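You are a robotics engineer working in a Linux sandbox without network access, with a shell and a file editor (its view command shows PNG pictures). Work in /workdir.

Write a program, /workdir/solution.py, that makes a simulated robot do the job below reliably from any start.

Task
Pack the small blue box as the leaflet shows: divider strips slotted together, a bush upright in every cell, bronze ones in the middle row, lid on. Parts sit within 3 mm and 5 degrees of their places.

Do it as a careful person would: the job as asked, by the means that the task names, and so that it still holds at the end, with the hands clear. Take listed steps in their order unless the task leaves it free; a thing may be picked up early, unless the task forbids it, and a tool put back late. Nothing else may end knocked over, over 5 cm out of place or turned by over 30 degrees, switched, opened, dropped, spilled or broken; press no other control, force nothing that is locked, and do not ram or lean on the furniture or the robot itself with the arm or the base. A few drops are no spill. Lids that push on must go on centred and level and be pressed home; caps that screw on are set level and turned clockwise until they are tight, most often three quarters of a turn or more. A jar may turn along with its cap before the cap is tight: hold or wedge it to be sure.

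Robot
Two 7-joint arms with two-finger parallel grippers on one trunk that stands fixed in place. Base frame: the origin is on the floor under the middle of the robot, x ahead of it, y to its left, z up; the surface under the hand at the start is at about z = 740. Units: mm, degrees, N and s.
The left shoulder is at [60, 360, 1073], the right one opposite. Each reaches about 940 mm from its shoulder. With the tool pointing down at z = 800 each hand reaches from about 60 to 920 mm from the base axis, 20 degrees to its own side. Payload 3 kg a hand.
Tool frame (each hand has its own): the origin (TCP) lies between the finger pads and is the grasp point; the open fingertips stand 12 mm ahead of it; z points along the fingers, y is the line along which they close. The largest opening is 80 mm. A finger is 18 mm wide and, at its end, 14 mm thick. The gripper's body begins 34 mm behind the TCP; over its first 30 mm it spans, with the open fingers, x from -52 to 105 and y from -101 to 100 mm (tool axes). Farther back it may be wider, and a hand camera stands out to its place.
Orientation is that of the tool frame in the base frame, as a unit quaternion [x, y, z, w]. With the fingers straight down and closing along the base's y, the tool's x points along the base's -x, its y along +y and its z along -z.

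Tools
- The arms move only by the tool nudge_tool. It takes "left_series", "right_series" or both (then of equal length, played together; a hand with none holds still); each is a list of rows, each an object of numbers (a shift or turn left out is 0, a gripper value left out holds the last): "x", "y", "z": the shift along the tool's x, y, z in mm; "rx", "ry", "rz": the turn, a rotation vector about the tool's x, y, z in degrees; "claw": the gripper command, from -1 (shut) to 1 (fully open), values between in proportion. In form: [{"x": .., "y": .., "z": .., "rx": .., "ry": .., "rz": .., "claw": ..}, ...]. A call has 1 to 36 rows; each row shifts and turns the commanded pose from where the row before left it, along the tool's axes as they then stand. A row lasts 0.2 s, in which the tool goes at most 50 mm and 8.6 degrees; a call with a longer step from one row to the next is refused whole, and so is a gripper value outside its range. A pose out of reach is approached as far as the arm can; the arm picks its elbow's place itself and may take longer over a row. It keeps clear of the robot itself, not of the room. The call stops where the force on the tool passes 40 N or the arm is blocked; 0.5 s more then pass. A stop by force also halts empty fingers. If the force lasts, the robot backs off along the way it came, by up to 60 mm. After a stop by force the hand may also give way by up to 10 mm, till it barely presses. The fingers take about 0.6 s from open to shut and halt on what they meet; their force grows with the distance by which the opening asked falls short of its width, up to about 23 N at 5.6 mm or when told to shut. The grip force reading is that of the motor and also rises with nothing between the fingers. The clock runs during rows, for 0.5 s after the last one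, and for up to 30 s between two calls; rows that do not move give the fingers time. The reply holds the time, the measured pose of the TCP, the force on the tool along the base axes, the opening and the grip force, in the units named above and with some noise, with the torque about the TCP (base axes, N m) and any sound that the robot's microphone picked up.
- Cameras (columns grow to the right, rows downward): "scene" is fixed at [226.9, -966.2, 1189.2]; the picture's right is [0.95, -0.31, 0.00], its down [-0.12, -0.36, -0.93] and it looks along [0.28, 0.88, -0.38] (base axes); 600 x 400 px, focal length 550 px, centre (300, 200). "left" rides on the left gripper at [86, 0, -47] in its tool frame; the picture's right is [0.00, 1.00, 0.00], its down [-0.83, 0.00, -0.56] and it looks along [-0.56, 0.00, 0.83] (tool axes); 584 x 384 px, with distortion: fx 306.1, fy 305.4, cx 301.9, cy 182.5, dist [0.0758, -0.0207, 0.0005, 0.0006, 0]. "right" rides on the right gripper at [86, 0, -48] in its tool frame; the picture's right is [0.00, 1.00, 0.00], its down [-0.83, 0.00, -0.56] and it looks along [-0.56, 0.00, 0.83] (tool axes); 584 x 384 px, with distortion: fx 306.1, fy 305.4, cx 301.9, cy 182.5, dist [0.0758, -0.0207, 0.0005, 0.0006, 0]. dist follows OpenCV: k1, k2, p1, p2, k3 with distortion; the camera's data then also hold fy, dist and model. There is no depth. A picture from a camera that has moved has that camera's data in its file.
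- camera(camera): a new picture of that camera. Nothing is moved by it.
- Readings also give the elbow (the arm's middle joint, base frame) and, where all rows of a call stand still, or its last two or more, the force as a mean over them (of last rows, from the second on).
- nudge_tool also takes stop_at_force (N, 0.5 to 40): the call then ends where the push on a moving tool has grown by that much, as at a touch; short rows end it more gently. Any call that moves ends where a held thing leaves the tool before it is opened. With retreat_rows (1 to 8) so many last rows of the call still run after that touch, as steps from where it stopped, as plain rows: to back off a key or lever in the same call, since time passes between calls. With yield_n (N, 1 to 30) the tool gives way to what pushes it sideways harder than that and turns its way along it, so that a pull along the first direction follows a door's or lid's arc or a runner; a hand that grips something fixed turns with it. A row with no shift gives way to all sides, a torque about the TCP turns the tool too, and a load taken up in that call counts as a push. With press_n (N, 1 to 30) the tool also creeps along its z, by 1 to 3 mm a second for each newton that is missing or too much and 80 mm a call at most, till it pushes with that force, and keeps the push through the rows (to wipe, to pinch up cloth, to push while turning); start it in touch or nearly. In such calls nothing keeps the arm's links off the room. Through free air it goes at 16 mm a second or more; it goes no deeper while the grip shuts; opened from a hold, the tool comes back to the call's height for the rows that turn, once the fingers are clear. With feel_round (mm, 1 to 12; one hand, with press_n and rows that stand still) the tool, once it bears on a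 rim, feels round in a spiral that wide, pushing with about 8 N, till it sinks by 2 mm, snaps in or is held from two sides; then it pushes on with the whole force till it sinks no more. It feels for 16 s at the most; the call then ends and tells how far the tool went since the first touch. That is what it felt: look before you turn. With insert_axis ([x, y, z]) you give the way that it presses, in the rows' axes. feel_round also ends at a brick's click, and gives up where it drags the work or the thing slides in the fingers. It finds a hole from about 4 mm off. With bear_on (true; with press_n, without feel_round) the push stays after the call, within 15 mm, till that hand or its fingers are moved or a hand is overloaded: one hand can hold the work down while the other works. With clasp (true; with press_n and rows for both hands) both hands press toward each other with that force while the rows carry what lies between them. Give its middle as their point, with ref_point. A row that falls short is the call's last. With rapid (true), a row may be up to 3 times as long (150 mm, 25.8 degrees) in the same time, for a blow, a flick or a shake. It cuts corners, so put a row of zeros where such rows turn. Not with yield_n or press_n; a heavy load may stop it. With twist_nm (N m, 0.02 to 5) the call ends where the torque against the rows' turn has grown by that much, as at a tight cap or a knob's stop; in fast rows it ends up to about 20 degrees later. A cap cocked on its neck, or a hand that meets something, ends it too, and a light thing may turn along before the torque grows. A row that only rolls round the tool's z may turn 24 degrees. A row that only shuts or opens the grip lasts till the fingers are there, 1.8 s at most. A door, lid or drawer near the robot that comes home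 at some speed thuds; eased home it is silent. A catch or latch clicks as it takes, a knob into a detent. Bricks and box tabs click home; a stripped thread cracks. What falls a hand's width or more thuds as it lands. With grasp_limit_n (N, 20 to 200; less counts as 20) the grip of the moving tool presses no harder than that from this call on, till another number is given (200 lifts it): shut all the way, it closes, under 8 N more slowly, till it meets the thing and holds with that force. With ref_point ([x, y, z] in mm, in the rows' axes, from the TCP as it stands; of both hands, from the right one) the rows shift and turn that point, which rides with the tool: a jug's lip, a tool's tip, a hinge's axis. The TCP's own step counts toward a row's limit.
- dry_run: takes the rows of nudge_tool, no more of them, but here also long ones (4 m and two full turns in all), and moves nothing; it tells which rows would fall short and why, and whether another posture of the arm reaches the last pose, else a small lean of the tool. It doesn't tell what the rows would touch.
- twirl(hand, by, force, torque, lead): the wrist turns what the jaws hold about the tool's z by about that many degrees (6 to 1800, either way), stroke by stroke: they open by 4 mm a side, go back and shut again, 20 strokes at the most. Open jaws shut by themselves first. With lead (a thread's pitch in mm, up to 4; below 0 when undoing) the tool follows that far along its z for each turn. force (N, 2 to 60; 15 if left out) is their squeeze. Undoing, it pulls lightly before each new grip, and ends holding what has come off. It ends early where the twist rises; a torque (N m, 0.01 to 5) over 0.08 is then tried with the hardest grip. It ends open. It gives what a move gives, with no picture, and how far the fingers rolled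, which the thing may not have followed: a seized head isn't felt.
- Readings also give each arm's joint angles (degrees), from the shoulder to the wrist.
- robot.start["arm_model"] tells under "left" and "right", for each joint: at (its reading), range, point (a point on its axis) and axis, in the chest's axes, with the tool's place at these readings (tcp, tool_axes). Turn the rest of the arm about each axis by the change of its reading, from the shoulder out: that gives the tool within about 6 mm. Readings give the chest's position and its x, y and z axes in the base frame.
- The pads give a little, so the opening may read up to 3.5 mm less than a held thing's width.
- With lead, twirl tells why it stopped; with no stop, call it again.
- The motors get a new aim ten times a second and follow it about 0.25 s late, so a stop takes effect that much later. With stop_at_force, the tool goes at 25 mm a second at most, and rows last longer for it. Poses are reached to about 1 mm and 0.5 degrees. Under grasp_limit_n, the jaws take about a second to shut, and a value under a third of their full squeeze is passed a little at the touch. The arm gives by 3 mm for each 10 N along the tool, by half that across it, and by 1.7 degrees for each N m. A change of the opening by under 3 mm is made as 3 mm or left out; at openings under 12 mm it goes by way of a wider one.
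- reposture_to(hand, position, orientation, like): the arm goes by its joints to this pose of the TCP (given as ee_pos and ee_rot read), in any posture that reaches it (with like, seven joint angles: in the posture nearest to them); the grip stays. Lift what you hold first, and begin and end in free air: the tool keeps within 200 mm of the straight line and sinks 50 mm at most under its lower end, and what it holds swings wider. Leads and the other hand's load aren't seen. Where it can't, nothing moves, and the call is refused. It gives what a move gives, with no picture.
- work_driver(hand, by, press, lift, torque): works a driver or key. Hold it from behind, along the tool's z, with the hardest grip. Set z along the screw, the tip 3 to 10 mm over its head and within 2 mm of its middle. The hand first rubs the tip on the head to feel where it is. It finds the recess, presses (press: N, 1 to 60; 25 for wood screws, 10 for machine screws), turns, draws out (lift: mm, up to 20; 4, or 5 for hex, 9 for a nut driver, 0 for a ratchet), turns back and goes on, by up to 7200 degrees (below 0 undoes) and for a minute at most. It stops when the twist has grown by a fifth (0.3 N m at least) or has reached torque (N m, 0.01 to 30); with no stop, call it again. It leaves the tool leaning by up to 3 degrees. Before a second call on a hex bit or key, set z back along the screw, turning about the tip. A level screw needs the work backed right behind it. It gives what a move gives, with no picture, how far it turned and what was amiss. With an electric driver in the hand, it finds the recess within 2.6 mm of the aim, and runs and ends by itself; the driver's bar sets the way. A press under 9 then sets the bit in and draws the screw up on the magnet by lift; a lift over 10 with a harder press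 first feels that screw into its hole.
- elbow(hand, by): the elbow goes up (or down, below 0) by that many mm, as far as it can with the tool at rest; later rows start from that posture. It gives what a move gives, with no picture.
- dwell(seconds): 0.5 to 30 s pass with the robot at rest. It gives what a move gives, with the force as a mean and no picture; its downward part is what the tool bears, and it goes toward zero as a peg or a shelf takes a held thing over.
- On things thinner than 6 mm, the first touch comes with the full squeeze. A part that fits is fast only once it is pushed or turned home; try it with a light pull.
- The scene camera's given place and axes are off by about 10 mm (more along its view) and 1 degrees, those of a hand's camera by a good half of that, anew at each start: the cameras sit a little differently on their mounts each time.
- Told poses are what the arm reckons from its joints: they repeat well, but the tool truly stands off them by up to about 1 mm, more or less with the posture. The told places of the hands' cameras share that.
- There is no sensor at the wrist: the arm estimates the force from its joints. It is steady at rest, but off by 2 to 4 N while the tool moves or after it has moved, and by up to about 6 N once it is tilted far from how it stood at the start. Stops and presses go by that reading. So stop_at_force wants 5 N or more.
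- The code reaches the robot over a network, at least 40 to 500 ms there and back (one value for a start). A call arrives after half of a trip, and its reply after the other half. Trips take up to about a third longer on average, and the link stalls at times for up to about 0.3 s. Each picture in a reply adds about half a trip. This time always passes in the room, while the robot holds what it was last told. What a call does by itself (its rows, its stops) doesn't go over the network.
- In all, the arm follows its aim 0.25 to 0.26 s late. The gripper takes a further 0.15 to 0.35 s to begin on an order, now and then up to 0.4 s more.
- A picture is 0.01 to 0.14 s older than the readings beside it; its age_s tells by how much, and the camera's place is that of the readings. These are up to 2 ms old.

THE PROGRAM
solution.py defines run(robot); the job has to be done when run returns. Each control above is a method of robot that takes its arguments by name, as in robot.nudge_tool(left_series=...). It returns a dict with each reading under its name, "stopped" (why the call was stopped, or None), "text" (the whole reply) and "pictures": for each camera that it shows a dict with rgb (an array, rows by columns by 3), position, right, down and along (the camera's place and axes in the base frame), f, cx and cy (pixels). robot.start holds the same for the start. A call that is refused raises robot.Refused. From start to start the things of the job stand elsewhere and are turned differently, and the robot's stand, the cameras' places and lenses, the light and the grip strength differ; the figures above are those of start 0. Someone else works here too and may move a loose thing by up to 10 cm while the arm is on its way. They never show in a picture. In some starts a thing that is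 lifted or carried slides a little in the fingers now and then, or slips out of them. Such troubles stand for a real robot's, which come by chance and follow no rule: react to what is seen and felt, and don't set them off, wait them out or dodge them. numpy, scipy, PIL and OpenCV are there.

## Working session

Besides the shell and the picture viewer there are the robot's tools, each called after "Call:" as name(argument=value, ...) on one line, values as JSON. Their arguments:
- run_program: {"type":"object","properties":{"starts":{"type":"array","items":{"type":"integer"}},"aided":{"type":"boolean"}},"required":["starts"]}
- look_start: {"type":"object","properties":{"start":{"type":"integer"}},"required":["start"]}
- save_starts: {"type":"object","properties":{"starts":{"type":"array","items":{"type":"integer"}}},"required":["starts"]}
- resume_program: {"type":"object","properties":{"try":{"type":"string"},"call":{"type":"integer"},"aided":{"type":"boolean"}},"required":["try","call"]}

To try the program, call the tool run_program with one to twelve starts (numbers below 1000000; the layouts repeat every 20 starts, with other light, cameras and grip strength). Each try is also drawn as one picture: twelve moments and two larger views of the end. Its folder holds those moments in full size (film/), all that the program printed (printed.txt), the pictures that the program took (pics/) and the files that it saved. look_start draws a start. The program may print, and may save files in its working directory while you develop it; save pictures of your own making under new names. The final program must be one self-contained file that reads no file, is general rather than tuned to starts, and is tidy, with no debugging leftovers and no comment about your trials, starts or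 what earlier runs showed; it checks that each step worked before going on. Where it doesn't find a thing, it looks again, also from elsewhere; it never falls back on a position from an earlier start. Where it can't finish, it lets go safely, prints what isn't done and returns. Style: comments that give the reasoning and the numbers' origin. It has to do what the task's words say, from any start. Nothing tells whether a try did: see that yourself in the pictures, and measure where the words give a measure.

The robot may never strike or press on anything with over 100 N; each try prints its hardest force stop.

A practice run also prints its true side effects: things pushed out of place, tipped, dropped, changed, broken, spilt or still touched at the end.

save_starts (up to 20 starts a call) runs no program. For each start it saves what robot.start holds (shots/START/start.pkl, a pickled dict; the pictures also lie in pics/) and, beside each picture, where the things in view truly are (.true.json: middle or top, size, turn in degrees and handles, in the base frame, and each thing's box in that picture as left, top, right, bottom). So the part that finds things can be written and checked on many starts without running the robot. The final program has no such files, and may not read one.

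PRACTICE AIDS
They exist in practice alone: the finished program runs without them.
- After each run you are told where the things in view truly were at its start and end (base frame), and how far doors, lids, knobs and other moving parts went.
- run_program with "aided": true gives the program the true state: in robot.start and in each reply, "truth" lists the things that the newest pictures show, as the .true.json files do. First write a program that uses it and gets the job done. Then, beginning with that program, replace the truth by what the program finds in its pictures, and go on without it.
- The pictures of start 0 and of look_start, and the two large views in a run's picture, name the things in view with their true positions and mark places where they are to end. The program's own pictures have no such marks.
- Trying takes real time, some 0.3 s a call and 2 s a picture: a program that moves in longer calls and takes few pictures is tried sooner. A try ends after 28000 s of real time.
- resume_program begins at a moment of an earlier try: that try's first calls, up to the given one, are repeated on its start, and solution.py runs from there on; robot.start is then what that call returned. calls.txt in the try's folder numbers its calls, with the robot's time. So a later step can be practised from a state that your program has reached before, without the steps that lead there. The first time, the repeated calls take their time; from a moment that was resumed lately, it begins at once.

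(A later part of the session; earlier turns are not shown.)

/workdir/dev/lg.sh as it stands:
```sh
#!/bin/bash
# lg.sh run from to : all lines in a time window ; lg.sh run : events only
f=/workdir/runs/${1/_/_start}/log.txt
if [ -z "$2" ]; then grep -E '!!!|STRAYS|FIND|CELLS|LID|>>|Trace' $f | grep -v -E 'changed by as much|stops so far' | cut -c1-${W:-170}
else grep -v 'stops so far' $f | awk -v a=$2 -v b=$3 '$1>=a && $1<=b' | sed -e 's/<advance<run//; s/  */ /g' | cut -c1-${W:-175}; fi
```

Call:
run_program(starts=[66,67,68,69,70,71,72,73,74,75,76,77], aided=true)

```text
start 66: the program ran to its end; ended at 1235 s after 587 calls; force stops 0; side effects: none; picture: runs/021_start66/film.png
truly, at the start (base frame, mm): small transit box middle [705.0, -2.0, 763.0], turned 92.0 degrees; long divider strip middle [606.0, 226.0, 762.0], turned -71.0 degrees; long divider strip middle [635.0, 236.0, 762.0], turned -71.0 degrees; short divider strip middle [521.0, 197.0, 762.0], turned -71.0 degrees; short divider strip middle [550.0, 206.0, 762.0], turned -71.0 degrees; short divider strip middle [578.0, 216.0, 762.0], turned -71.0 degrees; steel bush middle [595.0, -224.0, 760.0], turned 156.0 degrees; steel bush middle [712.0, -317.0, 760.0], turned 24.0 degrees; steel bush middle [759.0, -535.0, 760.0], turned -141.0 degrees; steel bush middle [539.0, -387.0, 760.0], turned -36.0 degrees; bronze bush middle [770.0, -387.0, 760.0], turned -41.0 degrees; bronze bush middle [852.0, -401.0, 760.0], turned 124.0 degrees; bronze bush middle [647.0, -399.0, 760.0], turned -83.0 degrees; bronze bush middle [509.0, -474.0, 760.0], turned 159.0 degrees; steel bush middle [658.0, -518.0, 760.0], turned 93.0 degrees; steel bush middle [574.0, -300.0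, 760.0], turned 42.0 degrees
truly, at the end (base frame, mm): small transit box middle [689.0, -2.0, 763.0], turned 93.0 degrees; long divider strip middle [711.0, -1.0, 760.0], turned -87.0 degrees; long divider strip middle [667.0, -3.0, 760.0], turned -87.0 degrees; short divider strip middle [689.0, -2.0, 760.0], turned 3.0 degrees; short divider strip middle [691.0, -46.0, 760.0], turned 3.0 degrees; short divider strip middle [687.0, 42.0, 760.0], turned 3.0 degrees; steel bush middle [648.0, -69.0, 764.0], turned 91.0 degrees; steel bush middle [734.0, -22.0, 764.0], turned 53.0 degrees; steel bush middle [644.0, 18.0, 764.0], turned -133.0 degrees; steel bush middle [642.0, 63.0, 764.0], turned 50.0 degrees; bronze bush middle [691.0, -67.0, 764.0], turned -158.0 degrees; bronze bush middle [690.0, -23.0, 764.0], turned -176.0 degrees; bronze bush middle [686.0, 65.0, 764.0], turned -46.0 degrees; bronze bush middle [687.0, 21.0, 764.0], turned -153.0 degrees; steel bush middle [647.0, -26.0, 764.0], turned -98.0 degrees; steel bush middle [731.0, 23.0, 764.0], turned 146.0 degrees
Setback: a part slipped out of the right hand
Setback: a part slipped out of the right hand
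Setback: a part slipped out of the right hand
Setback: a part slipped out of the right hand
The box is packed.
t 1234.8 real 1305 looks 195

start 67: the program ran to its end; ended at 580 s after 314 calls; force stops 0; side effects: none; picture: runs/021_start67/film.png
truly, at the start (base frame, mm): small transit box middle [529.0, -17.0, 763.0], turned 7.0 degrees; long divider strip middle [537.0, 231.0, 762.0], turned -129.0 degrees; long divider strip middle [561.0, 213.0, 762.0], turned -129.0 degrees; short divider strip middle [467.0, 288.0, 762.0], turned -129.0 degrees; short divider strip middle [491.0, 269.0, 762.0], turned -129.0 degrees; short divider strip middle [514.0, 250.0, 762.0], turned -129.0 degrees; steel bush middle [451.0, -415.0, 760.0], turned -2.0 degrees; steel bush middle [695.0, -238.0, 760.0], turned -93.0 degrees; steel bush middle [787.0, -353.0, 760.0], turned 153.0 degrees; steel bush middle [604.0, -240.0, 760.0], turned -3.0 degrees; bronze bush middle [581.0, -411.0, 760.0], turned 79.0 degrees; bronze bush middle [652.0, -146.0, 760.0], turned -56.0 degrees; bronze bush middle [545.0, -171.0, 760.0], turned 150.0 degrees; bronze bush middle [593.0, -474.0, 760.0], turned 12.0 degrees; steel bush middle [715.0, -49.0, 760.0], turned -2.0 degrees; steel bush middle [466.0, -152.0, 760.0], turned -167.0 degrees
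truly, at the end (base frame, mm): small transit box middle [531.0, -18.0, 763.0], turned 7.0 degrees; long divider strip middle [534.0, -39.0, 760.0], turned -173.0 degrees; long divider strip middle [528.0, 4.0, 760.0], turned -173.0 degrees; short divider strip middle [531.0, -18.0, 760.0], turned 97.0 degrees; short divider strip middle [487.0, -23.0, 760.0], turned -83.0 degrees; short divider strip middle [574.0, -13.0, 760.0], turned -83.0 degrees; steel bush middle [506.0, 23.0, 764.0], turned -54.0 degrees; steel bush middle [558.0, -59.0, 764.0], turned -73.0 degrees; steel bush middle [549.0, 29.0, 764.0], turned -83.0 degrees; steel bush middle [514.0, -64.0, 764.0], turned 107.0 degrees; bronze bush middle [510.0, -20.0, 764.0], turned 115.0 degrees; bronze bush middle [597.0, -11.0, 764.0], turned -37.0 degrees; bronze bush middle [466.0, -25.0, 764.0], turned 111.0 degrees; bronze bush middle [554.0, -16.0, 764.0], turned 63.0 degrees; steel bush middle [602.0, -54.0, 764.0], turned -86.0 degrees; steel bush middle [471.0, -69.0, 764.0], turned -159.0 degrees
The box is packed.
t 579.9 real 755 looks 90

start 68: the program ran to its end; ended at 834 s after 495 calls; force stops 0; side effects: none; picture: runs/021_start68/film.png
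truly, at the start (base frame, mm): small transit box middle [531.0, 2.0, 763.0], turned -95.0 degrees; long divider strip middle [445.0, 336.0, 762.0], turned -67.0 degrees; long divider strip middle [473.0, 348.0, 762.0], turned -67.0 degrees; short divider strip middle [363.0, 301.0, 762.0], turned -67.0 degrees; short divider strip middle [390.0, 313.0, 762.0], turned -67.0 degrees; short divider strip middle [418.0, 325.0, 762.0], turned -67.0 degrees; steel bush middle [550.0, -478.0, 760.0], turned 72.0 degrees; steel bush middle [616.0, -145.0, 760.0], turned -83.0 degrees; steel bush middle [494.0, 164.0, 760.0], turned 21.0 degrees; steel bush middle [423.0, 200.0, 760.0], turned 81.0 degrees; bronze bush middle [521.0, -160.0, 760.0], turned -73.0 degrees; bronze bush middle [629.0, -433.0, 760.0], turned 59.0 degrees; bronze bush middle [450.0, -169.0, 760.0], turned -52.0 degrees; bronze bush middle [676.0, -296.0, 760.0], turned -99.0 degrees; steel bush middle [333.0, 45.0, 760.0], turned 84.0 degrees; steel bush middle [362.0, -219.0, 760.0], turned 154.0 degrees
truly, at the end (base frame, mm): small transit box middle [544.0, -137.0, 763.0], turned -86.0 degrees; long divider strip middle [566.0, -135.0, 760.0], turned -86.0 degrees; long divider strip middle [522.0, -138.0, 760.0], turned -86.0 degrees; short divider strip middle [544.0, -137.0, 760.0], turned -176.0 degrees; short divider strip middle [547.0, -181.0, 760.0], turned -176.0 degrees; short divider strip middle [541.0, -93.0, 760.0], turned -176.0 degrees; steel bush middle [501.0, -161.0, 764.0], turned -110.0 degrees; steel bush middle [592.0, -199.0, 764.0], turned 25.0 degrees; steel bush middle [505.0, -206.0, 764.0], turned -86.0 degrees; steel bush middle [498.0, -117.0, 764.0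], turned 142.0 degrees; bronze bush middle [540.0, -71.0, 764.0], turned -78.0 degrees; bronze bush middle [543.0, -115.0, 764.0], turned 96.0 degrees; bronze bush middle [550.0, -202.0, 764.0], turned -105.0 degrees; bronze bush middle [547.0, -159.0, 764.0], turned -82.0 degrees; steel bush middle [586.0, -111.0, 764.0], turned 135.0 degrees; steel bush middle [589.0, -155.0, 764.0], turned -54.0 degrees
Setback: the box isn't where it was
Setback: a part slipped out of the right hand
Setback: a part slipped out of the right hand
Setback: a part slipped out of the right hand
The box is packed.
t 834.4 real 1058 looks 160

start 69: the program ran to its end; ended at 785 s after 465 calls; force stops 0; side effects: none; picture: runs/021_start69/film.png
truly, at the start (base frame, mm): small transit box middle [727.0, -130.0, 763.0], turned 16.0 degrees; long divider strip middle [607.0, 206.0, 762.0], turned -105.0 degrees; long divider strip middle [636.0, 198.0, 762.0], turned -105.0 degrees; short divider strip middle [519.0, 229.0, 762.0], turned -105.0 degrees; short divider strip middle [548.0, 221.0, 762.0], turned -105.0 degrees; short divider strip middle [578.0, 214.0, 762.0], turned -105.0 degrees; steel bush middle [601.0, -307.0, 760.0], turned 154.0 degrees; steel bush middle [778.0, -540.0, 760.0], turned -58.0 degrees; steel bush middle [695.0, 14.0, 760.0], turned 18.0 degrees; steel bush middle [818.0, -347.0, 760.0], turned 97.0 degrees; bronze bush middle [846.0, -553.0, 760.0], turned 79.0 degrees; bronze bush middle [779.0, -407.0, 760.0], turned 25.0 degrees; bronze bush middle [579.0, -479.0, 760.0], turned 22.0 degrees; bronze bush middle [573.0, -105.0, 760.0], turned 171.0 degrees; steel bush middle [640.0, -545.0, 760.0], turned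 -130.0 degrees; steel bush middle [570.0, -205.0, 760.0], turned -7.0 degrees
truly, at the end (base frame, mm): small transit box middle [699.0, -38.0, 763.0], turned 16.0 degrees; long divider strip middle [705.0, -59.0, 760.0], turned 16.0 degrees; long divider strip middle [693.0, -16.0, 760.0], turned -164.0 degrees; short divider strip middle [699.0, -37.0, 760.0], turned -74.0 degrees; short divider strip middle [657.0, -50.0, 760.0], turned -74.0 degrees; short divider strip middle [742.0, -26.0, 760.0], turned -74.0 degrees; steel bush middle [691.0, -87.0, 764.0], turned 169.0 degrees; steel bush middle [750.0, 23.0, 764.0], turned -100.0 degrees; steel bush middle [647.0, -98.0, 764.0], turned 16.0 degrees; steel bush middle [733.0, -75.0, 764.0], turned 109.0 degrees; bronze bush middle [721.0, -31.0, 764.0], turned 167.0 degrees; bronze bush middle [762.0, -20.0, 764.0], turned 58.0 degrees; bronze bush middle [678.0, -46.0, 764.0], turned 58.0 degrees; bronze bush middle [636.0, -57.0, 764.0], turned -55.0 degrees; steel bush middle [666.0, -2.0, 764.0], turned 99.0 degrees; steel bush middle [775.0, -62.0, 764.0], turned -92.0 degrees
Setback: the box isn't where it was
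Setback: a part slipped out of the right hand
Setback: a part slipped out of the right hand
The box is packed.
t 785.0 real 954 looks 142

start 70: the program ran to its end; ended at 727 s after 422 calls; force stops 0; side effects: none; picture: runs/021_start70/film.png
truly, at the start (base frame, mm): small transit box middle [482.0, -50.0, 763.0], turned -161.0 degrees; long divider strip middle [448.0, 198.0, 762.0], turned -81.0 degrees; long divider strip middle [478.0, 203.0, 762.0], turned -81.0 degrees; short divider strip middle [359.0, 184.0, 762.0], turned -81.0 degrees; short divider strip middle [389.0, 189.0, 762.0], turned -81.0 degrees; short divider strip middle [418.0, 193.0, 762.0], turned -81.0 degrees; steel bush middle [428.0, -415.0, 760.0], turned 77.0 degrees; steel bush middle [365.0, -322.0, 760.0], turned 20.0 degrees; steel bush middle [338.0, -151.0, 760.0], turned 87.0 degrees; steel bush middle [349.0, -421.0, 760.0], turned -46.0 degrees; bronze bush middle [643.0, -160.0, 760.0], turned -26.0 degrees; bronze bush middle [635.0, -307.0, 760.0], turned 157.0 degrees; bronze bush middle [397.0, -257.0, 760.0], turned 45.0 degrees; bronze bush middle [520.0, -238.0, 760.0], turned 55.0 degrees; steel bush middle [469.0, -352.0, 760.0], turned 176.0 degrees; steel bush middle [430.0, -515.0, 760.0], turned -4.0 degrees
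truly, at the end (base frame, mm): small transit box middle [484.0, -47.0, 763.0], turned -162.0 degrees; long divider strip middle [491.0, -67.0, 760.0], turned -162.0 degrees; long divider strip middle [477.0, -26.0, 760.0], turned -162.0 degrees; short divider strip middle [484.0, -47.0, 760.0], turned -72.0 degrees; short divider strip middle [442.0, -60.0, 760.0], turned -72.0 degrees; short divider strip middle [526.0, -33.0, 760.0], turned -72.0 degrees; steel bush middle [408.0, -25.0, 764.0], turned 19.0 degrees; steel bush middle [561.0, -68.0, 764.0], turned 156.0 degrees; steel bush middle [436.0, -109.0, 764.0], turned 180.0 degrees; steel bush middle [450.0, -12.0, 764.0], turned -74.0 degrees; bronze bush middle [546.0, -26.0, 764.0], turned 81.0 degrees; bronze bush middle [504.0, -40.0, 764.0], turned -161.0 degrees; bronze bush middle [463.0, -54.0, 764.0], turned 63.0 degrees; bronze bush middle [421.0, -68.0, 764.0], turned -171.0 degrees; steel bush middle [519.0, -82.0, 764.0], turned -69.0 degrees; steel bush middle [491.0, 1.0, 764.0], turned 62.0 degrees
Setback: the fingers missed the bush
The box is packed.
t 726.8 real 937 looks 126

start 71: the program ran to its end; ended at 557 s after 326 calls; force stops 0; side effects: none; picture: runs/021_start71/film.png
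truly, at the start (base frame, mm): small transit box middle [637.0, -77.0, 763.0], turned 29.0 degrees; long divider strip middle [589.0, 207.0, 762.0], turned -83.0 degrees; long divider strip middle [619.0, 210.0, 762.0], turned -83.0 degrees; short divider strip middle [500.0, 196.0, 762.0], turned -83.0 degrees; short divider strip middle [530.0, 200.0, 762.0], turned -83.0 degrees; short divider strip middle [560.0, 203.0, 762.0], turned -83.0 degrees; steel bush middle [656.0, -320.0, 760.0], turned 158.0 degrees; steel bush middle [709.0, -493.0, 760.0], turned -89.0 degrees; steel bush middle [533.0, -268.0, 760.0], turned -66.0 degrees; steel bush middle [825.0, -111.0, 760.0], turned 81.0 degrees; bronze bush middle [552.0, -369.0, 760.0], turned 7.0 degrees; bronze bush middle [710.0, -236.0, 760.0], turned -110.0 degrees; bronze bush middle [638.0, -244.0, 760.0], turned 137.0 degrees; bronze bush middle [614.0, -410.0, 760.0], turned 126.0 degrees; steel bush middle [850.0, -332.0, 760.0], turned -129.0 degrees; steel bush middle [825.0, -477.0, 760.0], turned 56.0 degrees
truly, at the end (base frame, mm): small transit box middle [641.0, -75.0, 763.0], turned 29.0 degrees; long divider strip middle [652.0, -94.0, 760.0], turned -151.0 degrees; long divider strip middle [631.0, -56.0, 760.0], turned -151.0 degrees; short divider strip middle [641.0, -75.0, 760.0], turned -61.0 degrees; short divider strip middle [603.0, -97.0, 760.0], turned -61.0 degrees; short divider strip middle [680.0, -54.0, 760.0], turned -61.0 degrees; steel bush middle [682.0, -102.0, 764.0], turned 173.0 degrees; steel bush middle [678.0, -4.0, 764.0], turned -137.0 degrees; steel bush middle [644.0, -124.0, 764.0], turned 38.0 degrees; steel bush middle [606.0, -146.0, 764.0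], turned -39.0 degrees; bronze bush middle [622.0, -85.0, 764.0], turned 34.0 degrees; bronze bush middle [698.0, -42.0, 764.0], turned -7.0 degrees; bronze bush middle [584.0, -107.0, 764.0], turned -47.0 degrees; bronze bush middle [661.0, -64.0, 764.0], turned 160.0 degrees; steel bush middle [561.0, -69.0, 764.0], turned 22.0 degrees; steel bush middle [601.0, -48.0, 764.0], turned 101.0 degrees
The box is packed.
t 557.4 real 747 looks 91

start 72: the program ran to its end; ended at 649 s after 360 calls; force stops 0; side effects: none; picture: runs/021_start72/film.png
truly, at the start (base frame, mm): small transit box middle [534.0, -17.0, 763.0], turned 72.0 degrees; long divider strip middle [460.0, 276.0, 762.0], turned -92.0 degrees; long divider strip middle [490.0, 275.0, 762.0], turned -92.0 degrees; short divider strip middle [370.0, 279.0, 762.0], turned -92.0 degrees; short divider strip middle [400.0, 278.0, 762.0], turned -92.0 degrees; short divider strip middle [430.0, 277.0, 762.0], turned -92.0 degrees; steel bush middle [560.0, -203.0, 760.0], turned -111.0 degrees; steel bush middle [506.0, -451.0, 760.0], turned 159.0 degrees; steel bush middle [611.0, -365.0, 760.0], turned 155.0 degrees; steel bush middle [434.0, -164.0, 760.0], turned 13.0 degrees; bronze bush middle [683.0, -400.0, 760.0], turned 73.0 degrees; bronze bush middle [518.0, -536.0, 760.0], turned 11.0 degrees; bronze bush middle [673.0, -81.0, 760.0], turned -66.0 degrees; bronze bush middle [410.0, -341.0, 760.0], turned 179.0 degrees; steel bush middle [354.0, -421.0, 760.0], turned 112.0 degrees; steel bush middle [525.0, -344.0, 760.0], turned -74.0 degrees
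truly, at the end (base frame, mm): small transit box middle [535.0, -18.0, 763.0], turned 73.0 degrees; long divider strip middle [556.0, -25.0, 760.0], turned -107.0 degrees; long divider strip middle [514.0, -13.0, 760.0], turned -107.0 degrees; short divider strip middle [536.0, -19.0, 760.0], turned 164.0 degrees; short divider strip middle [523.0, -61.0, 760.0], turned 164.0 degrees; short divider strip middle [548.0, 23.0, 760.0], turned 163.0 degrees; steel bush middle [596.0, 32.0, 764.0], turned 8.0 degrees; steel bush middle [487.0, -26.0, 764.0], turned -145.0 degrees; steel bush middle [513.0, 57.0, 764.0], turned 76.0 degrees; steel bush middle [560.0, -94.0, 764.0], turned -153.0 degrees; bronze bush middle [529.0, -40.0, 764.0], turned 117.0 degrees; bronze bush middle [541.0, 3.0, 764.0], turned 71.0 degrees; bronze bush middle [516.0, -81.0, 764.0], turned 39.0 degrees; bronze bush middle [554.0, 45.0, 764.0], turned 118.0 degrees; steel bush middle [499.0, 16.0, 764.0], turned 140.0 degrees; steel bush middle [475.0, -68.0, 764.0], turned 139.0 degrees
Setback: a part slipped out of the right hand
The box is packed.
t 649.3 real 839 looks 107

start 73: the program ran to its end; ended at 581 s after 317 calls; force stops 0; side effects: none; picture: runs/021_start73/film.png
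truly, at the start (base frame, mm): small transit box middle [537.0, -42.0, 763.0], turned -60.0 degrees; long divider strip middle [521.0, 203.0, 762.0], turned -90.0 degrees; long divider strip middle [551.0, 203.0, 762.0], turned -90.0 degrees; short divider strip middle [431.0, 203.0, 762.0], turned -90.0 degrees; short divider strip middle [461.0, 203.0, 762.0], turned -90.0 degrees; short divider strip middle [491.0, 203.0, 762.0], turned -90.0 degrees; steel bush middle [549.0, -561.0, 760.0], turned -98.0 degrees; steel bush middle [410.0, -456.0, 760.0], turned 70.0 degrees; steel bush middle [642.0, -251.0, 760.0], turned 86.0 degrees; steel bush middle [506.0, -315.0, 760.0], turned -150.0 degrees; bronze bush middle [637.0, -337.0, 760.0], turned 152.0 degrees; bronze bush middle [581.0, -404.0, 760.0], turned -19.0 degrees; bronze bush middle [717.0, -188.0, 760.0], turned -170.0 degrees; bronze bush middle [541.0, -246.0, 760.0], turned -128.0 degrees; steel bush middle [465.0, -201.0, 760.0], turned -42.0 degrees; steel bush middle [509.0, -470.0, 760.0], turned -137.0 degrees
truly, at the end (base frame, mm): small transit box middle [537.0, -43.0, 763.0], turned -59.0 degrees; long divider strip middle [556.0, -32.0, 760.0], turned -59.0 degrees; long divider strip middle [518.0, -55.0, 760.0], turned -59.0 degrees; short divider strip middle [537.0, -43.0, 760.0], turned -149.0 degrees; short divider strip middle [559.0, -81.0, 760.0], turned -149.0 degrees; short divider strip middle [515.0, -5.0, 760.0], turned -149.0 degrees; steel bush middle [487.0, -46.0, 764.0], turned -143.0 degrees; steel bush middle [511.0, -84.0, 764.0], turned 130.0 degrees; steel bush middle [541.0, 35.0, 764.0], turned -168.0 degrees; steel bush middle [563.0, -2.0, 764.0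], turned -118.0 degrees; bronze bush middle [549.0, -62.0, 764.0], turned 179.0 degrees; bronze bush middle [526.0, -25.0, 764.0], turned 15.0 degrees; bronze bush middle [503.0, 14.0, 764.0], turned 168.0 degrees; bronze bush middle [571.0, -99.0, 764.0], turned 141.0 degrees; steel bush middle [609.0, -76.0, 764.0], turned 67.0 degrees; steel bush middle [466.0, -9.0, 764.0], turned 178.0 degrees
The box is packed.
t 580.6 real 773 looks 90

start 74: the program ran to its end; ended at 1302 s after 665 calls; force stops 0; side effects: none; picture: runs/021_start74/film.png
truly, at the start (base frame, mm): small transit box middle [573.0, 46.0, 763.0], turned -163.0 degrees; long divider strip middle [592.0, 250.0, 762.0], turned -96.0 degrees; long divider strip middle [622.0, 247.0, 762.0], turned -96.0 degrees; short divider strip middle [502.0, 260.0, 762.0], turned -96.0 degrees; short divider strip middle [532.0, 256.0, 762.0], turned -96.0 degrees; short divider strip middle [562.0, 253.0, 762.0], turned -96.0 degrees; steel bush middle [574.0, -344.0, 760.0], turned 69.0 degrees; steel bush middle [687.0, -238.0, 760.0], turned 73.0 degrees; steel bush middle [672.0, -149.0, 760.0], turned 73.0 degrees; steel bush middle [732.0, -16.0, 760.0], turned -11.0 degrees; bronze bush middle [790.0, -164.0, 760.0], turned -1.0 degrees; bronze bush middle [499.0, -212.0, 760.0], turned 85.0 degrees; bronze bush middle [795.0, 19.0, 760.0], turned -61.0 degrees; bronze bush middle [755.0, -347.0, 760.0], turned -163.0 degrees; steel bush middle [594.0, -205.0, 760.0], turned 155.0 degrees; steel bush middle [641.0, -470.0, 760.0], turned 112.0 degrees
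truly, at the end (base frame, mm): small transit box middle [580.0, -30.0, 763.0], turned -141.0 degrees; long divider strip middle [594.0, -47.0, 760.0], turned -141.0 degrees; long divider strip middle [567.0, -13.0, 760.0], turned -141.0 degrees; short divider strip middle [580.0, -30.0, 760.0], turned -51.0 degrees; short divider strip middle [546.0, -57.0, 760.0], turned -51.0 degrees; short divider strip middle [614.0, -2.0, 760.0], turned -51.0 degrees; steel bush middle [574.0, -344.0, 760.0], turned 69.0 degrees; steel bush middle [687.0, -238.0, 760.0], turned 73.0 degrees; steel bush middle [672.0, -149.0, 760.0], turned 73.0 degrees; steel bush middle [732.0, -16.0, 760.0], turned -11.0 degrees; bronze bush middle [631.0, 12.0, 764.0], turned 26.0 degrees; bronze bush middle [529.0, -72.0, 764.0], turned -98.0 degrees; bronze bush middle [800.0, 38.0, 760.0], turned -69.0 degrees; bronze bush middle [563.0, -44.0, 764.0], turned -141.0 degrees; steel bush middle [594.0, -205.0, 760.0], turned 155.0 degrees; steel bush middle [641.0, -470.0, 760.0], turned 112.0 degrees
Setback: the box isn't where it was
Setback: the right arm fell short
Setback: the right arm fell short
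Setback: the right arm fell short
Setback: the right arm fell short
Setback: the right arm fell short
Setback: the right arm fell short
Setback: the right arm fell short
Setback: the right arm fell short
Setback: the right arm fell short
Setback: the right arm fell short
Setback: the right arm fell short
Setback: the right arm fell short
Setback: the right arm fell short
Setback: the right arm fell short
Setback: the right arm fell short
Setback: the right arm fell short
Setback: the right arm fell short
Setback: the right arm fell short
Setback: a part slipped out of the right hand
Setback: a finger met something on its way to the bush
Setback: the right arm fell short
Setback: the right arm fell short
Setback: the right arm fell short
Setback: a finger met something on its way to the bush
^^^^^^^^
  File "solution.py", line 1239, in go
    arrived = self.move(*goals, opening=opening, step=step)
  File "solution.py", line 1225, in move
    reply = self.robot.nudge_tool(**{self.name + "_series": rows}, **options)
  File "solution.py", line 2237, in f
    if _T[0] > _LIMIT[0] or _time.time() - _T0 > 1.7 * _LIMIT[0]: raise RuntimeError('dev time limit')
                                                                  ^^^^^^^^^^^^^^^^^^^^^^^^^^^^^^^^^^^^
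RuntimeError: dev time limit

t 1300.9 real 1361 looks 213

start 75: the program ran to its end; ended at 1319 s after 692 calls; force stops 0; side effects: db bush8 on the floor; picture: runs/021_start75/film.png
truly, at the start (base frame, mm): small transit box middle [731.0, -4.0, 763.0], turned 45.0 degrees; long divider strip middle [593.0, 252.0, 762.0], turned -110.0 degrees; long divider strip middle [621.0, 242.0, 762.0], turned -110.0 degrees; short divider strip middle [508.0, 282.0, 762.0], turned -110.0 degrees; short divider strip middle [536.0, 272.0, 762.0], turned -110.0 degrees; short divider strip middle [565.0, 262.0, 762.0], turned -110.0 degrees; steel bush middle [748.0, -347.0, 760.0], turned -107.0 degrees; steel bush middle [817.0, -173.0, 760.0], turned 102.0 degrees; steel bush middle [560.0, -153.0, 760.0], turned -147.0 degrees; steel bush middle [746.0, -161.0, 760.0], turned 126.0 degrees; bronze bush middle [694.0, -233.0, 760.0], turned -12.0 degrees; bronze bush middle [633.0, -348.0, 760.0], turned -142.0 degrees; bronze bush middle [538.0, -469.0, 760.0], turned 78.0 degrees; bronze bush middle [569.0, 72.0, 760.0], turned 152.0 degrees; steel bush middle [514.0, -314.0, 760.0], turned 74.0 degrees; steel bush middle [630.0, -445.0, 760.0], turned -55.0 degrees
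truly, at the end (base frame, mm): small transit box middle [689.0, -15.0, 763.0], turned 46.0 degrees; long divider strip middle [706.0, -30.0, 760.0], turned -134.0 degrees; long divider strip middle [674.0, 0.0, 760.0], turned -134.0 degrees; short divider strip middle [689.0, -16.0, 760.0], turned -44.0 degrees; short divider strip middle [659.0, -47.0, 760.0], turned -44.0 degrees; short divider strip middle [720.0, 16.0, 760.0], turned -44.0 degrees; steel bush middle [705.0, 63.0, 764.0], turned -169.0 degrees; steel bush middle [737.0, -30.0, 764.0], turned -47.0 degrees; steel bush middle [707.0, -61.0, 764.0], turned -53.0 degrees; steel bush middle [675.0, -94.0, 764.0], turned 51.0 degrees; bronze bush middle [735.0, 32.0, 764.0], turned 93.0 degrees; bronze bush middle [675.0, -31.0, 764.0], turned -120.0 degrees; bronze bush middle [705.0, 0.0, 764.0], turned 126.0 degrees; bronze bush middle [644.0, -62.0, 764.0], turned -56.0 degrees; steel bush middle [643.0, 0.0, 764.0], turned -115.0 degrees; steel bush middle [612.0, -32.0, 764.0], turned -87.0 degrees
Setback: a part slipped out of the right hand
Setback: a part slipped out of the right hand
Setback: a part slipped out of the right hand
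Setback: a part slipped out of the right hand
Setback: no steel bush was found
Setback: no steel bush was found
Setback: no steel bush was found
Setback: no steel bush was found
Setback: no steel bush was found
Setback: no steel bush was found
R + 30 - self.aim.p[2], 0)), rest)
    ~~~~~~~~~^^^^^^^^^^^^^^^^^^^^^^^^^^^^^^^^^^^^^^^^^^^^^^^^^^^^^^^^^^^
  File "solution.py", line 1225, in move
    reply = self.robot.nudge_tool(**{self.name + "_series": rows}, **options)
  File "solution.py", line 2237, in f
    if _T[0] > _LIMIT[0] or _time.time() - _T0 > 1.7 * _LIMIT[0]: raise RuntimeError('dev time limit')
                                                                  ^^^^^^^^^^^^^^^^^^^^^^^^^^^^^^^^^^^^
RuntimeError: dev time limit

t 1318.9 real 1514 looks 247

start 76: the program ran to its end; ended at 517 s after 315 calls; force stops 0; side effects: none; picture: runs/021_start76/film.png
truly, at the start (base frame, mm): small transit box middle [634.0, 21.0, 763.0], turned -174.0 degrees; long divider strip middle [492.0, 227.0, 762.0], turned -90.0 degrees; long divider strip middle [522.0, 227.0, 762.0], turned -90.0 degrees; short divider strip middle [402.0, 227.0, 762.0], turned -90.0 degrees; short divider strip middle [432.0, 227.0, 762.0], turned -90.0 degrees; short divider strip middle [462.0, 227.0, 762.0], turned -90.0 degrees; steel bush middle [493.0, -78.0, 760.0], turned 67.0 degrees; steel bush middle [595.0, -137.0, 760.0], turned 75.0 degrees; steel bush middle [689.0, -100.0, 760.0], turned 133.0 degrees; steel bush middle [669.0, -315.0, 760.0], turned -124.0 degrees; bronze bush middle [623.0, -196.0, 760.0], turned 91.0 degrees; bronze bush middle [499.0, -286.0, 760.0], turned 170.0 degrees; bronze bush middle [490.0, -203.0, 760.0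], turned -100.0 degrees; bronze bush middle [603.0, -289.0, 760.0], turned -92.0 degrees; steel bush middle [509.0, -444.0, 760.0], turned 156.0 degrees; steel bush middle [611.0, -416.0, 760.0], turned 89.0 degrees
truly, at the end (base frame, mm): small transit box middle [635.0, 21.0, 763.0], turned -173.0 degrees; long divider strip middle [637.0, -1.0, 760.0], turned -173.0 degrees; long divider strip middle [632.0, 42.0, 760.0], turned -173.0 degrees; short divider strip middle [635.0, 20.0, 760.0], turned -83.0 degrees; short divider strip middle [591.0, 15.0, 760.0], turned -83.0 degrees; short divider strip middle [679.0, 25.0, 760.0], turned -83.0 degrees; steel bush middle [618.0, -25.0, 764.0], turned 55.0 degrees; steel bush middle [705.0, -15.0, 764.0], turned -7.0 degrees; steel bush middle [574.0, -31.0, 764.0], turned -39.0 degrees; steel bush middle [695.0, 72.0, 764.0], turned -176.0 degrees; bronze bush middle [569.0, 14.0, 764.0], turned -115.0 degrees; bronze bush middle [657.0, 25.0, 764.0], turned -170.0 degrees; bronze bush middle [701.0, 29.0, 764.0], turned -80.0 degrees; bronze bush middle [613.0, 18.0, 764.0], turned -72.0 degrees; steel bush middle [652.0, 67.0, 764.0], turned -150.0 degrees; steel bush middle [608.0, 62.0, 764.0], turned -50.0 degrees
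The box is packed.
t 516.9 real 691 looks 90

start 77: the program ran to its end; ended at 770 s after 456 calls; force stops 0; side effects: none; picture: runs/021_start77/film.png
truly, at the start (base frame, mm): small transit box middle [630.0, 50.0, 763.0], turned 48.0 degrees; long divider strip middle [497.0, 331.0, 762.0], turned -68.0 degrees; long divider strip middle [525.0, 342.0, 762.0], turned -68.0 degrees; short divider strip middle [414.0, 296.0, 762.0], turned -68.0 degrees; short divider strip middle [442.0, 308.0, 762.0], turned -68.0 degrees; short divider strip middle [470.0, 319.0, 762.0], turned -68.0 degrees; steel bush middle [418.0, -223.0, 760.0], turned -62.0 degrees; steel bush middle [535.0, -448.0, 760.0], turned -69.0 degrees; steel bush middle [628.0, -213.0, 760.0], turned -110.0 degrees; steel bush middle [383.0, -50.0, 760.0], turned -4.0 degrees; bronze bush middle [502.0, -265.0, 760.0], turned -25.0 degrees; bronze bush middle [464.0, -131.0, 760.0], turned 152.0 degrees; bronze bush middle [423.0, -318.0, 760.0], turned 2.0 degrees; bronze bush middle [586.0, -303.0, 760.0], turned -17.0 degrees; steel bush middle [476.0, -325.0, 760.0], turned -175.0 degrees; steel bush middle [632.0, -379.0, 760.0], turned -129.0 degrees
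truly, at the end (base frame, mm): small transit box middle [650.0, 19.0, 763.0], turned 63.0 degrees; long divider strip middle [670.0, 8.0, 760.0], turned -117.0 degrees; long divider strip middle [630.0, 28.0, 760.0], turned -117.0 degrees; short divider strip middle [650.0, 18.0, 760.0], turned -27.0 degrees; short divider strip middle [630.0, -20.0, 760.0], turned -27.0 degrees; short divider strip middle [670.0, 58.0, 760.0], turned -27.0 degrees; steel bush middle [699.0, 17.0, 764.0], turned -60.0 degrees; steel bush middle [622.0, 58.0, 764.0], turned -22.0 degrees; steel bush middle [719.0, 57.0, 764.0], turned 177.0 degrees; steel bush middle [679.0, -21.0, 764.0], turned -21.0 degrees; bronze bush middle [681.0, 77.0, 764.0], turned 176.0 degrees; bronze bush middle [620.0, -41.0, 764.0], turned 151.0 degrees; bronze bush middle [661.0, 38.0, 764.0], turned 18.0 degrees; bronze bush middle [639.0, -1.0, 764.0], turned 17.0 degrees; steel bush middle [641.0, 97.0, 764.0], turned 126.0 degrees; steel bush middle [601.0, 19.0, 764.0], turned 84.0 degrees
Setback: the box isn't where it was
Setback: the fingers missed the bush
Setback: a part slipped out of the right hand
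The box is packed.
t 769.8 real 958 looks 144
```

```bash
cd /workdir; W=200 dev/lg.sh 021_74 | head -30; grep -n -B8 -m2 'fell short' runs/021_start74/log.txt | cut -c1-220
```

```text
  48.7 CELLS - - - - - - - - - - - -
 102.6 !!! Setback the box isn't where it was
 164.2 CELLS - - - - - - - - - - - -
 334.9 CELLS - - - - - - - - - - - -
 433.1      >> right hand out of reach, approached as far as the arm can: row 15 (row 15: the arm is stretched; short by 1.0 mm and 4.0 degrees)
 434.2      >> right hand out of reach, approached as far as the arm can: row 1 (row 1: the arm is stretched; short by 5.0 mm and 7.0 degrees)
 434.2 !!! Setback the right arm fell short
 443.0 !!! Setback the right arm fell short
 448.2 !!! Setback the right arm fell short
 520.6 CELLS b0.2 b0.5 b0.5 - - - - - - - - -
 542.5      >> right hand out of reach, approached as far as the arm can: row 14 (row 14: the arm is stretched; short by 2.0 mm and 7.0 degrees)
 543.6      >> right hand out of reach, approached as far as the arm can: row 1 (row 1: the arm is stretched; short by 5.0 mm and 6.0 degrees)
 543.6 !!! Setback the right arm fell short
 552.2 !!! Setback the right arm fell short
 557.6 !!! Setback the right arm fell short
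 627.5 CELLS b0.2 b0.5 b0.5 - - - - - - - - -
 649.9      >> right hand out of reach, approached as far as the arm can: row 16 (row 16: the arm is stretched; short by 2.0 mm and 7.0 degrees)
 652.0      >> right hand out of reach, approached as far as the arm can: row 1 (row 1: the arm is stretched; short by 4.0 mm and 6.0 degrees)
 652.0 !!! Setback the right arm fell short
 661.1 !!! Setback the right arm fell short
 666.4 !!! Setback the right arm fell short
 739.4 CELLS b0.3 b0.7 b0.3 - - - - - - - - -
 762.0      >> right hand out of reach, approached as far as the arm can: row 16 (row 16: the arm is stretched; short by 2.0 mm and 8.0 degrees)
 764.4      >> right hand out of reach, approached as far as the arm can: row 1 (row 1: the arm is stretched; short by 4.0 mm and 6.0 degrees)
 764.4 !!! Setback the right arm fell short
 773.5 !!! Setback the right arm fell short
 778.7 !!! Setback the right arm fell short
 854.6 CELLS b0.2 b0.4 b0.5 - - - - - - - - -
 879.0      >> right hand out of reach, approached as far as the arm can: row 14 (row 14: the arm is stretched; short by 2.0 mm and 8.0 degrees)
 880.1      >> right hand out of reach, approached as far as the arm can: row 1 (row 1: the arm is stretched; short by 5.0 mm and 6.0 degrees)
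283- 423.0   R take<pick_bush<shift_bush 3 [795.7   4.6 799.6] w 14.3 F [-0.6  0.   1.3] q [   2   79   52   53  -69   58 -129] 
284- 425.9   R lower<take<pick_bush 10 [795.5   4.  773.8] w 14.2 F [-0.5  0.2  3.4] q [   4   82   51   51  -69   57 -129] 
285- 427.4   R grip<take<pick_bush 1 [795.3   3.9 773.6] w 8.2 F [-0.9 -0.4  4.4] q [   4   82   51   51  -69   57 -129] 
286- 429.0   R lift<pick_bush<shift_bush 4 [794.9   4.3 803.2] w 8.2 F [ 0.8 -0.2 -1.5] q [   2   78   52   54  -68   58 -129] 
287- 433.1   R travel<set_down<shift_bush 35 [768.  -29.7 845.1] w 8.2 F [-2.   0.7 -1.9] q [ 18  80  42  26 -55  89 -54] 
288- 433.1      >> right hand out of reach, approached as far as the arm can: row 15 (row 15: the arm is stretched; short by 1.0 mm and 4.0 degrees)
289- 434.2   R travel<set_down<shift_bush 6 [767.8 -30.  844.9] w 8.2 F [-1.4  0.  -0.8] q [ 19  81  40  24 -52  89 -54] 
290- 434.2      >> right hand out of reach, approached as far as the arm can: row 1 (row 1: the arm is stretched; short by 5.0 mm and 7.0 degrees)
291: 434.2 !!! Setback the right arm fell short
292- 435.7   R back_off<run<run 3 [767.3 -29.5 867.2] w 8.2 F [-1.5 -0.2 -0.9] q [ 18  76  37  30 -49  89 -53] 
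293- 441.4   R travel<set_down<back_off 24 [741.   29.  821.7] w 8.2 F [-1.3 -0.4 -0.6] q [  -8   74   57   71  -58   52 -191] 
294- 443.0   R travel<set_down<back_off 4 [763.   37.2 816.3] w 8.2 F [-1.1 -0.8 -0.7] q [  -1   74   52   64  -58   51 -173] 
295: 443.0 !!! Setback the right arm fell short
```

```bash
cd /workdir; for s in 66 68 69 70 72 74 75 77; do echo == $s; grep -B3 -E '!!! Setback (a part|the fingers)' runs/021_start$s/log.txt | sed -e 's/<advance<run//; s/  */ /g; s/ q \[.*//' | cut -c1-150; done
```

```text
== 66
 500.0 R lift<pick_bush<set_bush 4 [ 584. -213.5 803. ] w 6.8 F [-0.7 0.1 -2.1]
 502.4 R travel<set_bush<advance 16 [ 625.4 -131.7 845.8] w 0.0 F [-0.6 0. -0.2]
 502.4 >> stopped in row 7 (right hand): the held thing left the tool; the commanded pose is now the measured one
 502.4 !!! Setback a part slipped out of the right hand
--
 719.2 R lift<pick_bush<set_bush 4 [ 749.4 -242.1 803.3] w 6.5 F [-1.1 -0.2 -0.9]
 721.0 R travel<set_bush<advance 13 [ 746.4 -213.9 845. ] w 0.0 F [-0.3 -1. 1.4]
 721.0 >> stopped in row 4 (right hand): the held thing left the tool; the commanded pose is now the measured one
 721.0 !!! Setback a part slipped out of the right hand
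--
 912.6 R grip<take<pick_bush 1 [ 524.8 -390. 773.5] w 6.2 F [-1. -0.3 2.2]
 915.1 R lift<pick_bush<set_bush 4 [ 524.9 -390.3 804.4] w 0.0 F [-0.6 -0.4 1.1]
 915.1 >> stopped in row 4 (right hand): the held thing left the tool; the commanded pose is now the measured one
 915.1 !!! Setback a part slipped out of the right hand
--
1055.2 R lift<pick_bush<set_bush 4 [ 744.1 -534. 803.3] w 6.2 F [ 0.1 0.5 -0.8]
1057.7 R travel<set_bush<advance 22 [ 722.7 -401.7 845.2] w 0.0 F [ 0.7 -0.1 0.2]
1057.7 >> stopped in row 8 (right hand): the held thing left the tool; the commanded pose is now the measured one
1057.7 !!! Setback a part slipped out of the right hand
== 68
 444.5 R grip<take<pick_bush 1 [ 372.2 -210.4 773.9] w 6.7 F [0.6 1. 1.1]
 445.7 R lift<pick_bush<set_bush 4 [ 372.5 -210.3 803.5] w 0.0 F [-0.1 1.5 -0.4]
 445.7 >> stopped in row 4 (right hand): the held thing left the tool; the commanded pose is now the measured one
 445.7 !!! Setback a part slipped out of the right hand
--
 561.9 R lift<pick_bush<set_bush 4 [480.4 167.8 803.1] w 6.2 F [-0.4 1.3 -1.3]
 564.9 R travel<set_bush<advance 19 [499.2 -40.1 845.8] w 0.0 F [ 0.5 2.3 -1.1]
 564.9 >> stopped in row 12 (right hand): the held thing left the tool; the commanded pose is now the measured one
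 564.9 !!! Setback a part slipped out of the right hand
--
 672.0 R lift<pick_bush<set_bush 4 [ 548.9 -492.8 803.5] w 6.4 F [ 0.3 0.9 -2.4]
 673.0 R travel<set_bush<advance 14 [ 549.8 -493.2 844.9] w 0.0 F [-1. 1.5 -0.9]
 673.0 >> stopped in row 3 (right hand): the held thing left the tool; the commanded pose is now the measured one
 673.0 !!! Setback a part slipped out of the right hand
== 69
 394.3 R grip<take<pick_bush 1 [ 755.2 -596.5 772.1] w 6.5 F [-0.1 0.6 0.4]
 395.7 R lift<pick_bush<set_bush 4 [ 755.6 -596.8 802.8] w 0.0 F [0.2 1.2 0.5]
 395.7 >> stopped in row 4 (right hand): the held thing left the tool; the commanded pose is now the measured one
 395.7 !!! Setback a part slipped out of the right hand
--
 467.6 R lift<pick_bush<set_bush 4 [ 774.4 -604.1 802.5] w 6.1 F [-0.9 0. -0.9]
 471.5 R travel<set_bush<advance 21 [ 739.7 -153.2 849.3] w 0.0 F [0.3 0.5 1.6]
 471.5 >> stopped in row 17 (right hand): the held thing left the tool; the commanded pose is now the measured one
 471.5 !!! Setback a part slipped out of the right hand
== 70
 280.4 R lower<take<pick_bush 10 [ 640.8 -318.3 772.7] w 14.2 F [-0.1 -0.1 1.2]
 281.6 R grip<take<pick_bush 1 [ 640.8 -318.4 772.8] w 0.0 F [-0.2 -0.2 1.1]
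 282.9 R grip<take<pick_bush 1 [ 640.8 -318.3 772.8] w 14.0 F [-0.1 -0.2 1.1]
 282.9 !!! Setback the fingers missed the bush
== 72
 229.2 R lift<pick_bush<set_bush 4 [659.2 -79.7 802.7] w 6.8 F [ 2.2 -3.2 0.3]
 230.7 R travel<set_bush<advance 12 [634.8 -78.6 844.7] w 0.0 F [ 0.2 -2. 0.8]
 230.7 >> stopped in row 5 (right hand): the held thing left the tool; the commanded pose is now the measured one
 230.7 !!! Setback a part slipped out of the right hand
== 74
1008.7 R back_off<run<run 4 [792.2 31. 848.1] w 7.3 F [ 0.5 0.3 -0.6]
1010.9 R travel<set_down<back_off 6 [797.4 22.1 809.8] w 0.0 F [-0.6 -0.6 1.9]
1010.9 >> stopped in row 6 (right hand): the held thing left the tool; the commanded pose is now the measured one
1010.9 !!! Setback a part slipped out of the right hand
== 75
 527.4 R grip<take<pick_bush 1 [ 487.5 -134.1 773.6] w 6.6 F [0. 3.8 0.5]
 529.1 R lift<pick_bush<set_bush 4 [ 486.8 -133.9 803.2] w 0.0 F [-2. 2.3 -2. ]
 529.1 >> stopped in row 4 (right hand): the held thing left the tool; the commanded pose is now the measured one
 529.1 !!! Setback a part slipped out of the right hand
--
 652.1 R lift<pick_bush<set_bush 4 [ 506.2 -326. 802.9] w 6.3 F [-0.5 0.7 -1.8]
 654.8 R travel<set_bush<advance 14 [ 602.7 -105.6 845.5] w 0.0 F [-0.7 1.8 0.3]
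 654.8 >> stopped in row 11 (right hand): the held thing left the tool; the commanded pose is now the measured one
 654.8 !!! Setback a part slipped out of the right hand
--
 721.4 R lift<pick_bush<set_bush 4 [ 586.4 -115.9 803.2] w 6.2 F [-1.9 2.3 -2.5]
 723.1 R travel<set_bush<advance 16 [597.4 -98. 845.2] w 0.0 F [-1.5 1.1 -1.6]
 723.1 >> stopped in row 5 (right hand): the held thing left the tool; the commanded pose is now the measured one
 723.1 !!! Setback a part slipped out of the right hand
--
 826.9 R travel<rescue<advance 6 [518. -7.8 870.5] w 39.8 F [-0.8 5.4 -0.4]
 828.5 R travel<set_down<rescue 5 [517.7 -8.1 809.3] w 0.0 F [-1.1 4. -1.6]
 828.5 >> stopped in row 5 (right hand): the held thing left the tool; the commanded pose is now the measured one
 828.5 !!! Setback a part slipped out of the right hand
== 77
 298.5 R lower<take<pick_bush 10 [ 466.8 -145.6 773.1] w 13.9 F [ 0.1 0.1 -0.9]
 299.5 R grip<take<pick_bush 1 [ 466.8 -145.6 773.1] w 0.0 F [ 0.1 0.1 -0.8]
 300.7 R grip<take<pick_bush 1 [ 466.8 -145.6 773.1] w 14.1 F [ 0. 0.1 -0.9]
 300.7 !!! Setback the fingers missed the bush
--
 370.3 R grip<take<pick_bush 1 [435.6 -61.9 773.3] w 6.7 F [ 0.2 0.9 -0.5]
 371.9 R lift<pick_bush<set_bush 4 [435.6 -62.1 803.7] w 0.0 F [ 2.1 -0.9 -1.1]
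 371.9 >> stopped in row 4 (right hand): the held thing left the tool; the commanded pose is now the measured one
 371.9 !!! Setback a part slipped out of the right hand
```

```bash
cd /workdir; W=230 dev/lg.sh 021_75 715 900 | grep -v 'sweep' | head -90
```

```text
 716.1 R take<pick_bush<set_bush 3 [ 586.4 -115.7 799.9] w 14.1 F [-2.3 3.7 0.6] q [ -27 49 53 116 -57 46 -119] 
 718.8 R lower<take<pick_bush 10 [ 586.5 -115.8 773.3] w 14.1 F [-1.1 1.3 0.2] q [ -25 52 50 114 -59 44 -118] 
 719.9 R grip<take<pick_bush 1 [ 586.4 -115.5 773.3] w 6.2 F [-0.8 1.9 -2.3] q [ -25 52 50 114 -59 44 -118] 
 721.4 R lift<pick_bush<set_bush 4 [ 586.4 -115.9 803.2] w 6.2 F [-1.9 2.3 -2.5] q [ -27 49 53 116 -56 46 -120] 
 723.1 R travel<set_bush<advance 16 [597.4 -98. 845.2] w 0.0 F [-1.5 1.1 -1.6] q [ -26 45 56 113 -50 50 -109] STOP
 723.1 >> stopped in row 5 (right hand): the held thing left the tool; the commanded pose is now the measured one
 723.1 !!! Setback a part slipped out of the right hand
 724.2 R back_off<run<run 2 [597.4 -98. 845.1] w 0.0 F [-0.8 1.9 -0.8] q [ -26 45 56 113 -50 49 -109] 
 761.9 spot_box P[684.5 -16.5 740. ] r[45. 0. 0.]
 765.6 R travel<circle<measure_box 12 [673.6 -12.3 897.7] w 79.9 F [-1.3 3.5 -2.1] q [ -3 47 42 87 -35 59 69] 
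 766.7 R travel<circle<measure_box 2 [675. -12.9 897.6] w 79.9 F [-1.8 2.6 -0.7] q [ -3 47 42 87 -35 59 69] 
 766.7 LOOK 139 right circle<measure_box<inspect
 770.1 R travel<circle<measure_box 12 [663.3 -46.6 893.2] w 79.9 F [-2.3 1.4 -2.6] q [-22 49 56 103 -49 44 1] 
 770.1 LOOK 140 right circle<measure_box<inspect
 774.0 R travel<circle<measure_box 14 [665.1 12.8 894.3] w 79.9 F [-0.5 1.2 -0.4] q [ 0 55 52 82 -64 75 -58] 
 774.0 LOOK 141 right circle<measure_box<inspect
 777.6 R travel<circle<measure_box 13 [694.5 -13.5 897. ] w 79.9 F [-0.4 1.3 1.1] q [ -14 65 65 79 -59 73 -144] 
 777.6 LOOK 142 right circle<measure_box<inspect
 777.6 fit_box P[689.5 -15.5 740.2] r[45.8 0. 0. ] x [689.5 -15.5 740.2 45.8] share 0.98 n 905
 777.6 CELLS b1.4 b0.5 b1.0 b0.2 s0.4 s1.1 s1.4 s0.6 s0.7 s1.1 - -
 777.6 fit_lid P[770.9 272. 740.1] r[86.9 0. -0. ] x [ 0.8 0.4 -0. -0. 0. 0.5] share 0.99 n 385
 777.6 STOCK [('s', 629, -445, np.float32(0.29))] [] P[770.9 272. 740.1] r[86.9 0. -0. ] cells bbbbssssss-- [np.True_, np.True_, np.True_, np.True_, np.True_]
 777.6 STRAYS 188 [(1.55, 563, -68, 758, 90), (1.55, 563, -68, 758, 89), (1.36, 558, -68, 757, 89), (1.35, 558, -68, 757, 87)]
 777.6 STRAYS 63 []
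 803.0 R travel<circle<rescue 29 [566.5 -70.4 858.7] w 79.9 F [ 0.9 2.2 -1.4] q [-12 32 42 118 -33 41 72] 
 803.0 LOOK 143 right circle<rescue<advance
 806.4 R travel<circle<rescue 12 [552.8 -81.6 857.6] w 79.9 F [-1.2 2.4 -1.4] q [-29 36 54 128 -50 28 6] 
 806.4 LOOK 144 right circle<rescue<advance
 810.2 R travel<circle<rescue 14 [540.4 -36.6 851.9] w 79.9 F [-0.9 2.5 -1.7] q [-12 41 55 115 -65 61 -45] 
 810.2 LOOK 145 right circle<rescue<advance
 813.9 R travel<circle<rescue 13 [558.8 -69.1 859.4] w 79.9 F [-0.2 1.4 -0.9] q [ -33 53 68 117 -62 58 -132] 
 813.9 LOOK 146 right circle<rescue<advance
 813.9 STRAYS 9 [(1.56, 563, -68, 758, 90), (1.56, 563, -68, 758, 90)]
 817.0 R travel<rescue<advance 5 [563.2 -68. 834.4] w 50.0 F [-1.4 1.7 -0.7] q [ -30 54 64 115 -62 55 -123] 
 818.2 R take<rescue<advance 2 [563.3 -68.1 808.8] w 50.0 F [-1. 2.8 -1.1] q [ -29 57 62 115 -66 54 -121] 
 821.5 R lower<take<rescue 13 [563.5 -68. 774.3] w 50.0 F [-2. 4.4 -0.7] q [ -26 59 58 113 -68 52 -120] 
 823.3 R grip<take<rescue 1 [563.5 -68. 774.4] w 39.8 F [-2.1 4.3 -0.7] q [ -26 59 58 113 -68 52 -120] 
 825.0 R lift<rescue<advance 5 [563.3 -67.7 824.2] w 39.8 F [-1.7 3.5 -1.6] q [ -30 56 64 115 -64 55 -122] 
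 826.9 R travel<rescue<advance 6 [518. -7.8 870.5] w 39.8 F [-0.8 5.4 -0.4] q [ -27 53 70 117 -61 59 -123] 
 828.5 R travel<set_down<rescue 5 [517.7 -8.1 809.3] w 0.0 F [-1.1 4. -1.6] q [ -22 57 62 116 -66 54 -121] STOP
 828.5 >> stopped in row 5 (right hand): the held thing left the tool; the commanded pose is now the measured one
 828.5 !!! Setback a part slipped out of the right hand
 830.0 R back_off<run<run 4 [517.3 -8.3 845. ] w 0.0 F [-3. 1.6 -0.6] q [ -25 54 66 117 -62 56 -122] 
 830.0 >> heard: thud
 867.1 spot_box P[684.2 -14. 740. ] r[46.4 0. 0. ]
 870.8 R travel<circle<measure_box 12 [677.9 -7.1 897. ] w 79.4 F [-1. 1.1 -0.4] q [-106 -65 113 82 61 73 53] 
 870.8 LOOK 159 right circle<measure_box<inspect
 874.2 R travel<circle<measure_box 12 [651. -29.3 893.4] w 79.4 F [-1.3 1.6 -1. ] q [-98 -53 118 103 61 49 -29] 
 874.2 LOOK 160 right circle<measure_box<inspect
 878.0 R travel<circle<measure_box 14 [682.4 19.7 893.6] w 79.4 F [-1.3 1.8 -1.3] q [-113 -66 124 65 32 78 -73] 
 878.0 LOOK 161 right circle<measure_box<inspect
 881.7 R travel<circle<measure_box 13 [694.8 -15.4 898.5] w 79.4 F [ 0.3 2.9 -0.1] q [-123 -49 141 82 33 61 -157] 
 881.7 LOOK 162 right circle<measure_box<inspect
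 881.7 fit_box P[689.5 -15.3 740.2] r[46. 0. 0.] x [689.5 -15.3 740.2 46. ] share 0.89 n 935
 881.7 CELLS b1.5 b0.5 b1.0 b0.4 s0.2 s1.2 s1.2 s0.5 s0.7 s1.0 - -
 881.7 fit_lid P[770.6 272.5 740.1] r[86.8 0. -0. ] x [ 1.4 0.3 -0. -0. 0. 0.4] share 0.98 n 405
 881.7 STOCK [('s', 630, -444, np.float32(0.27))] [] P[770.6 272.5 740.1] r[86.8 0. -0. ] cells bbbbssssss-- [np.True_, np.True_, np.True_, np.True_, np.True_]
 881.7 STRAYS 190 []
 881.7 STRAYS 63 []
```

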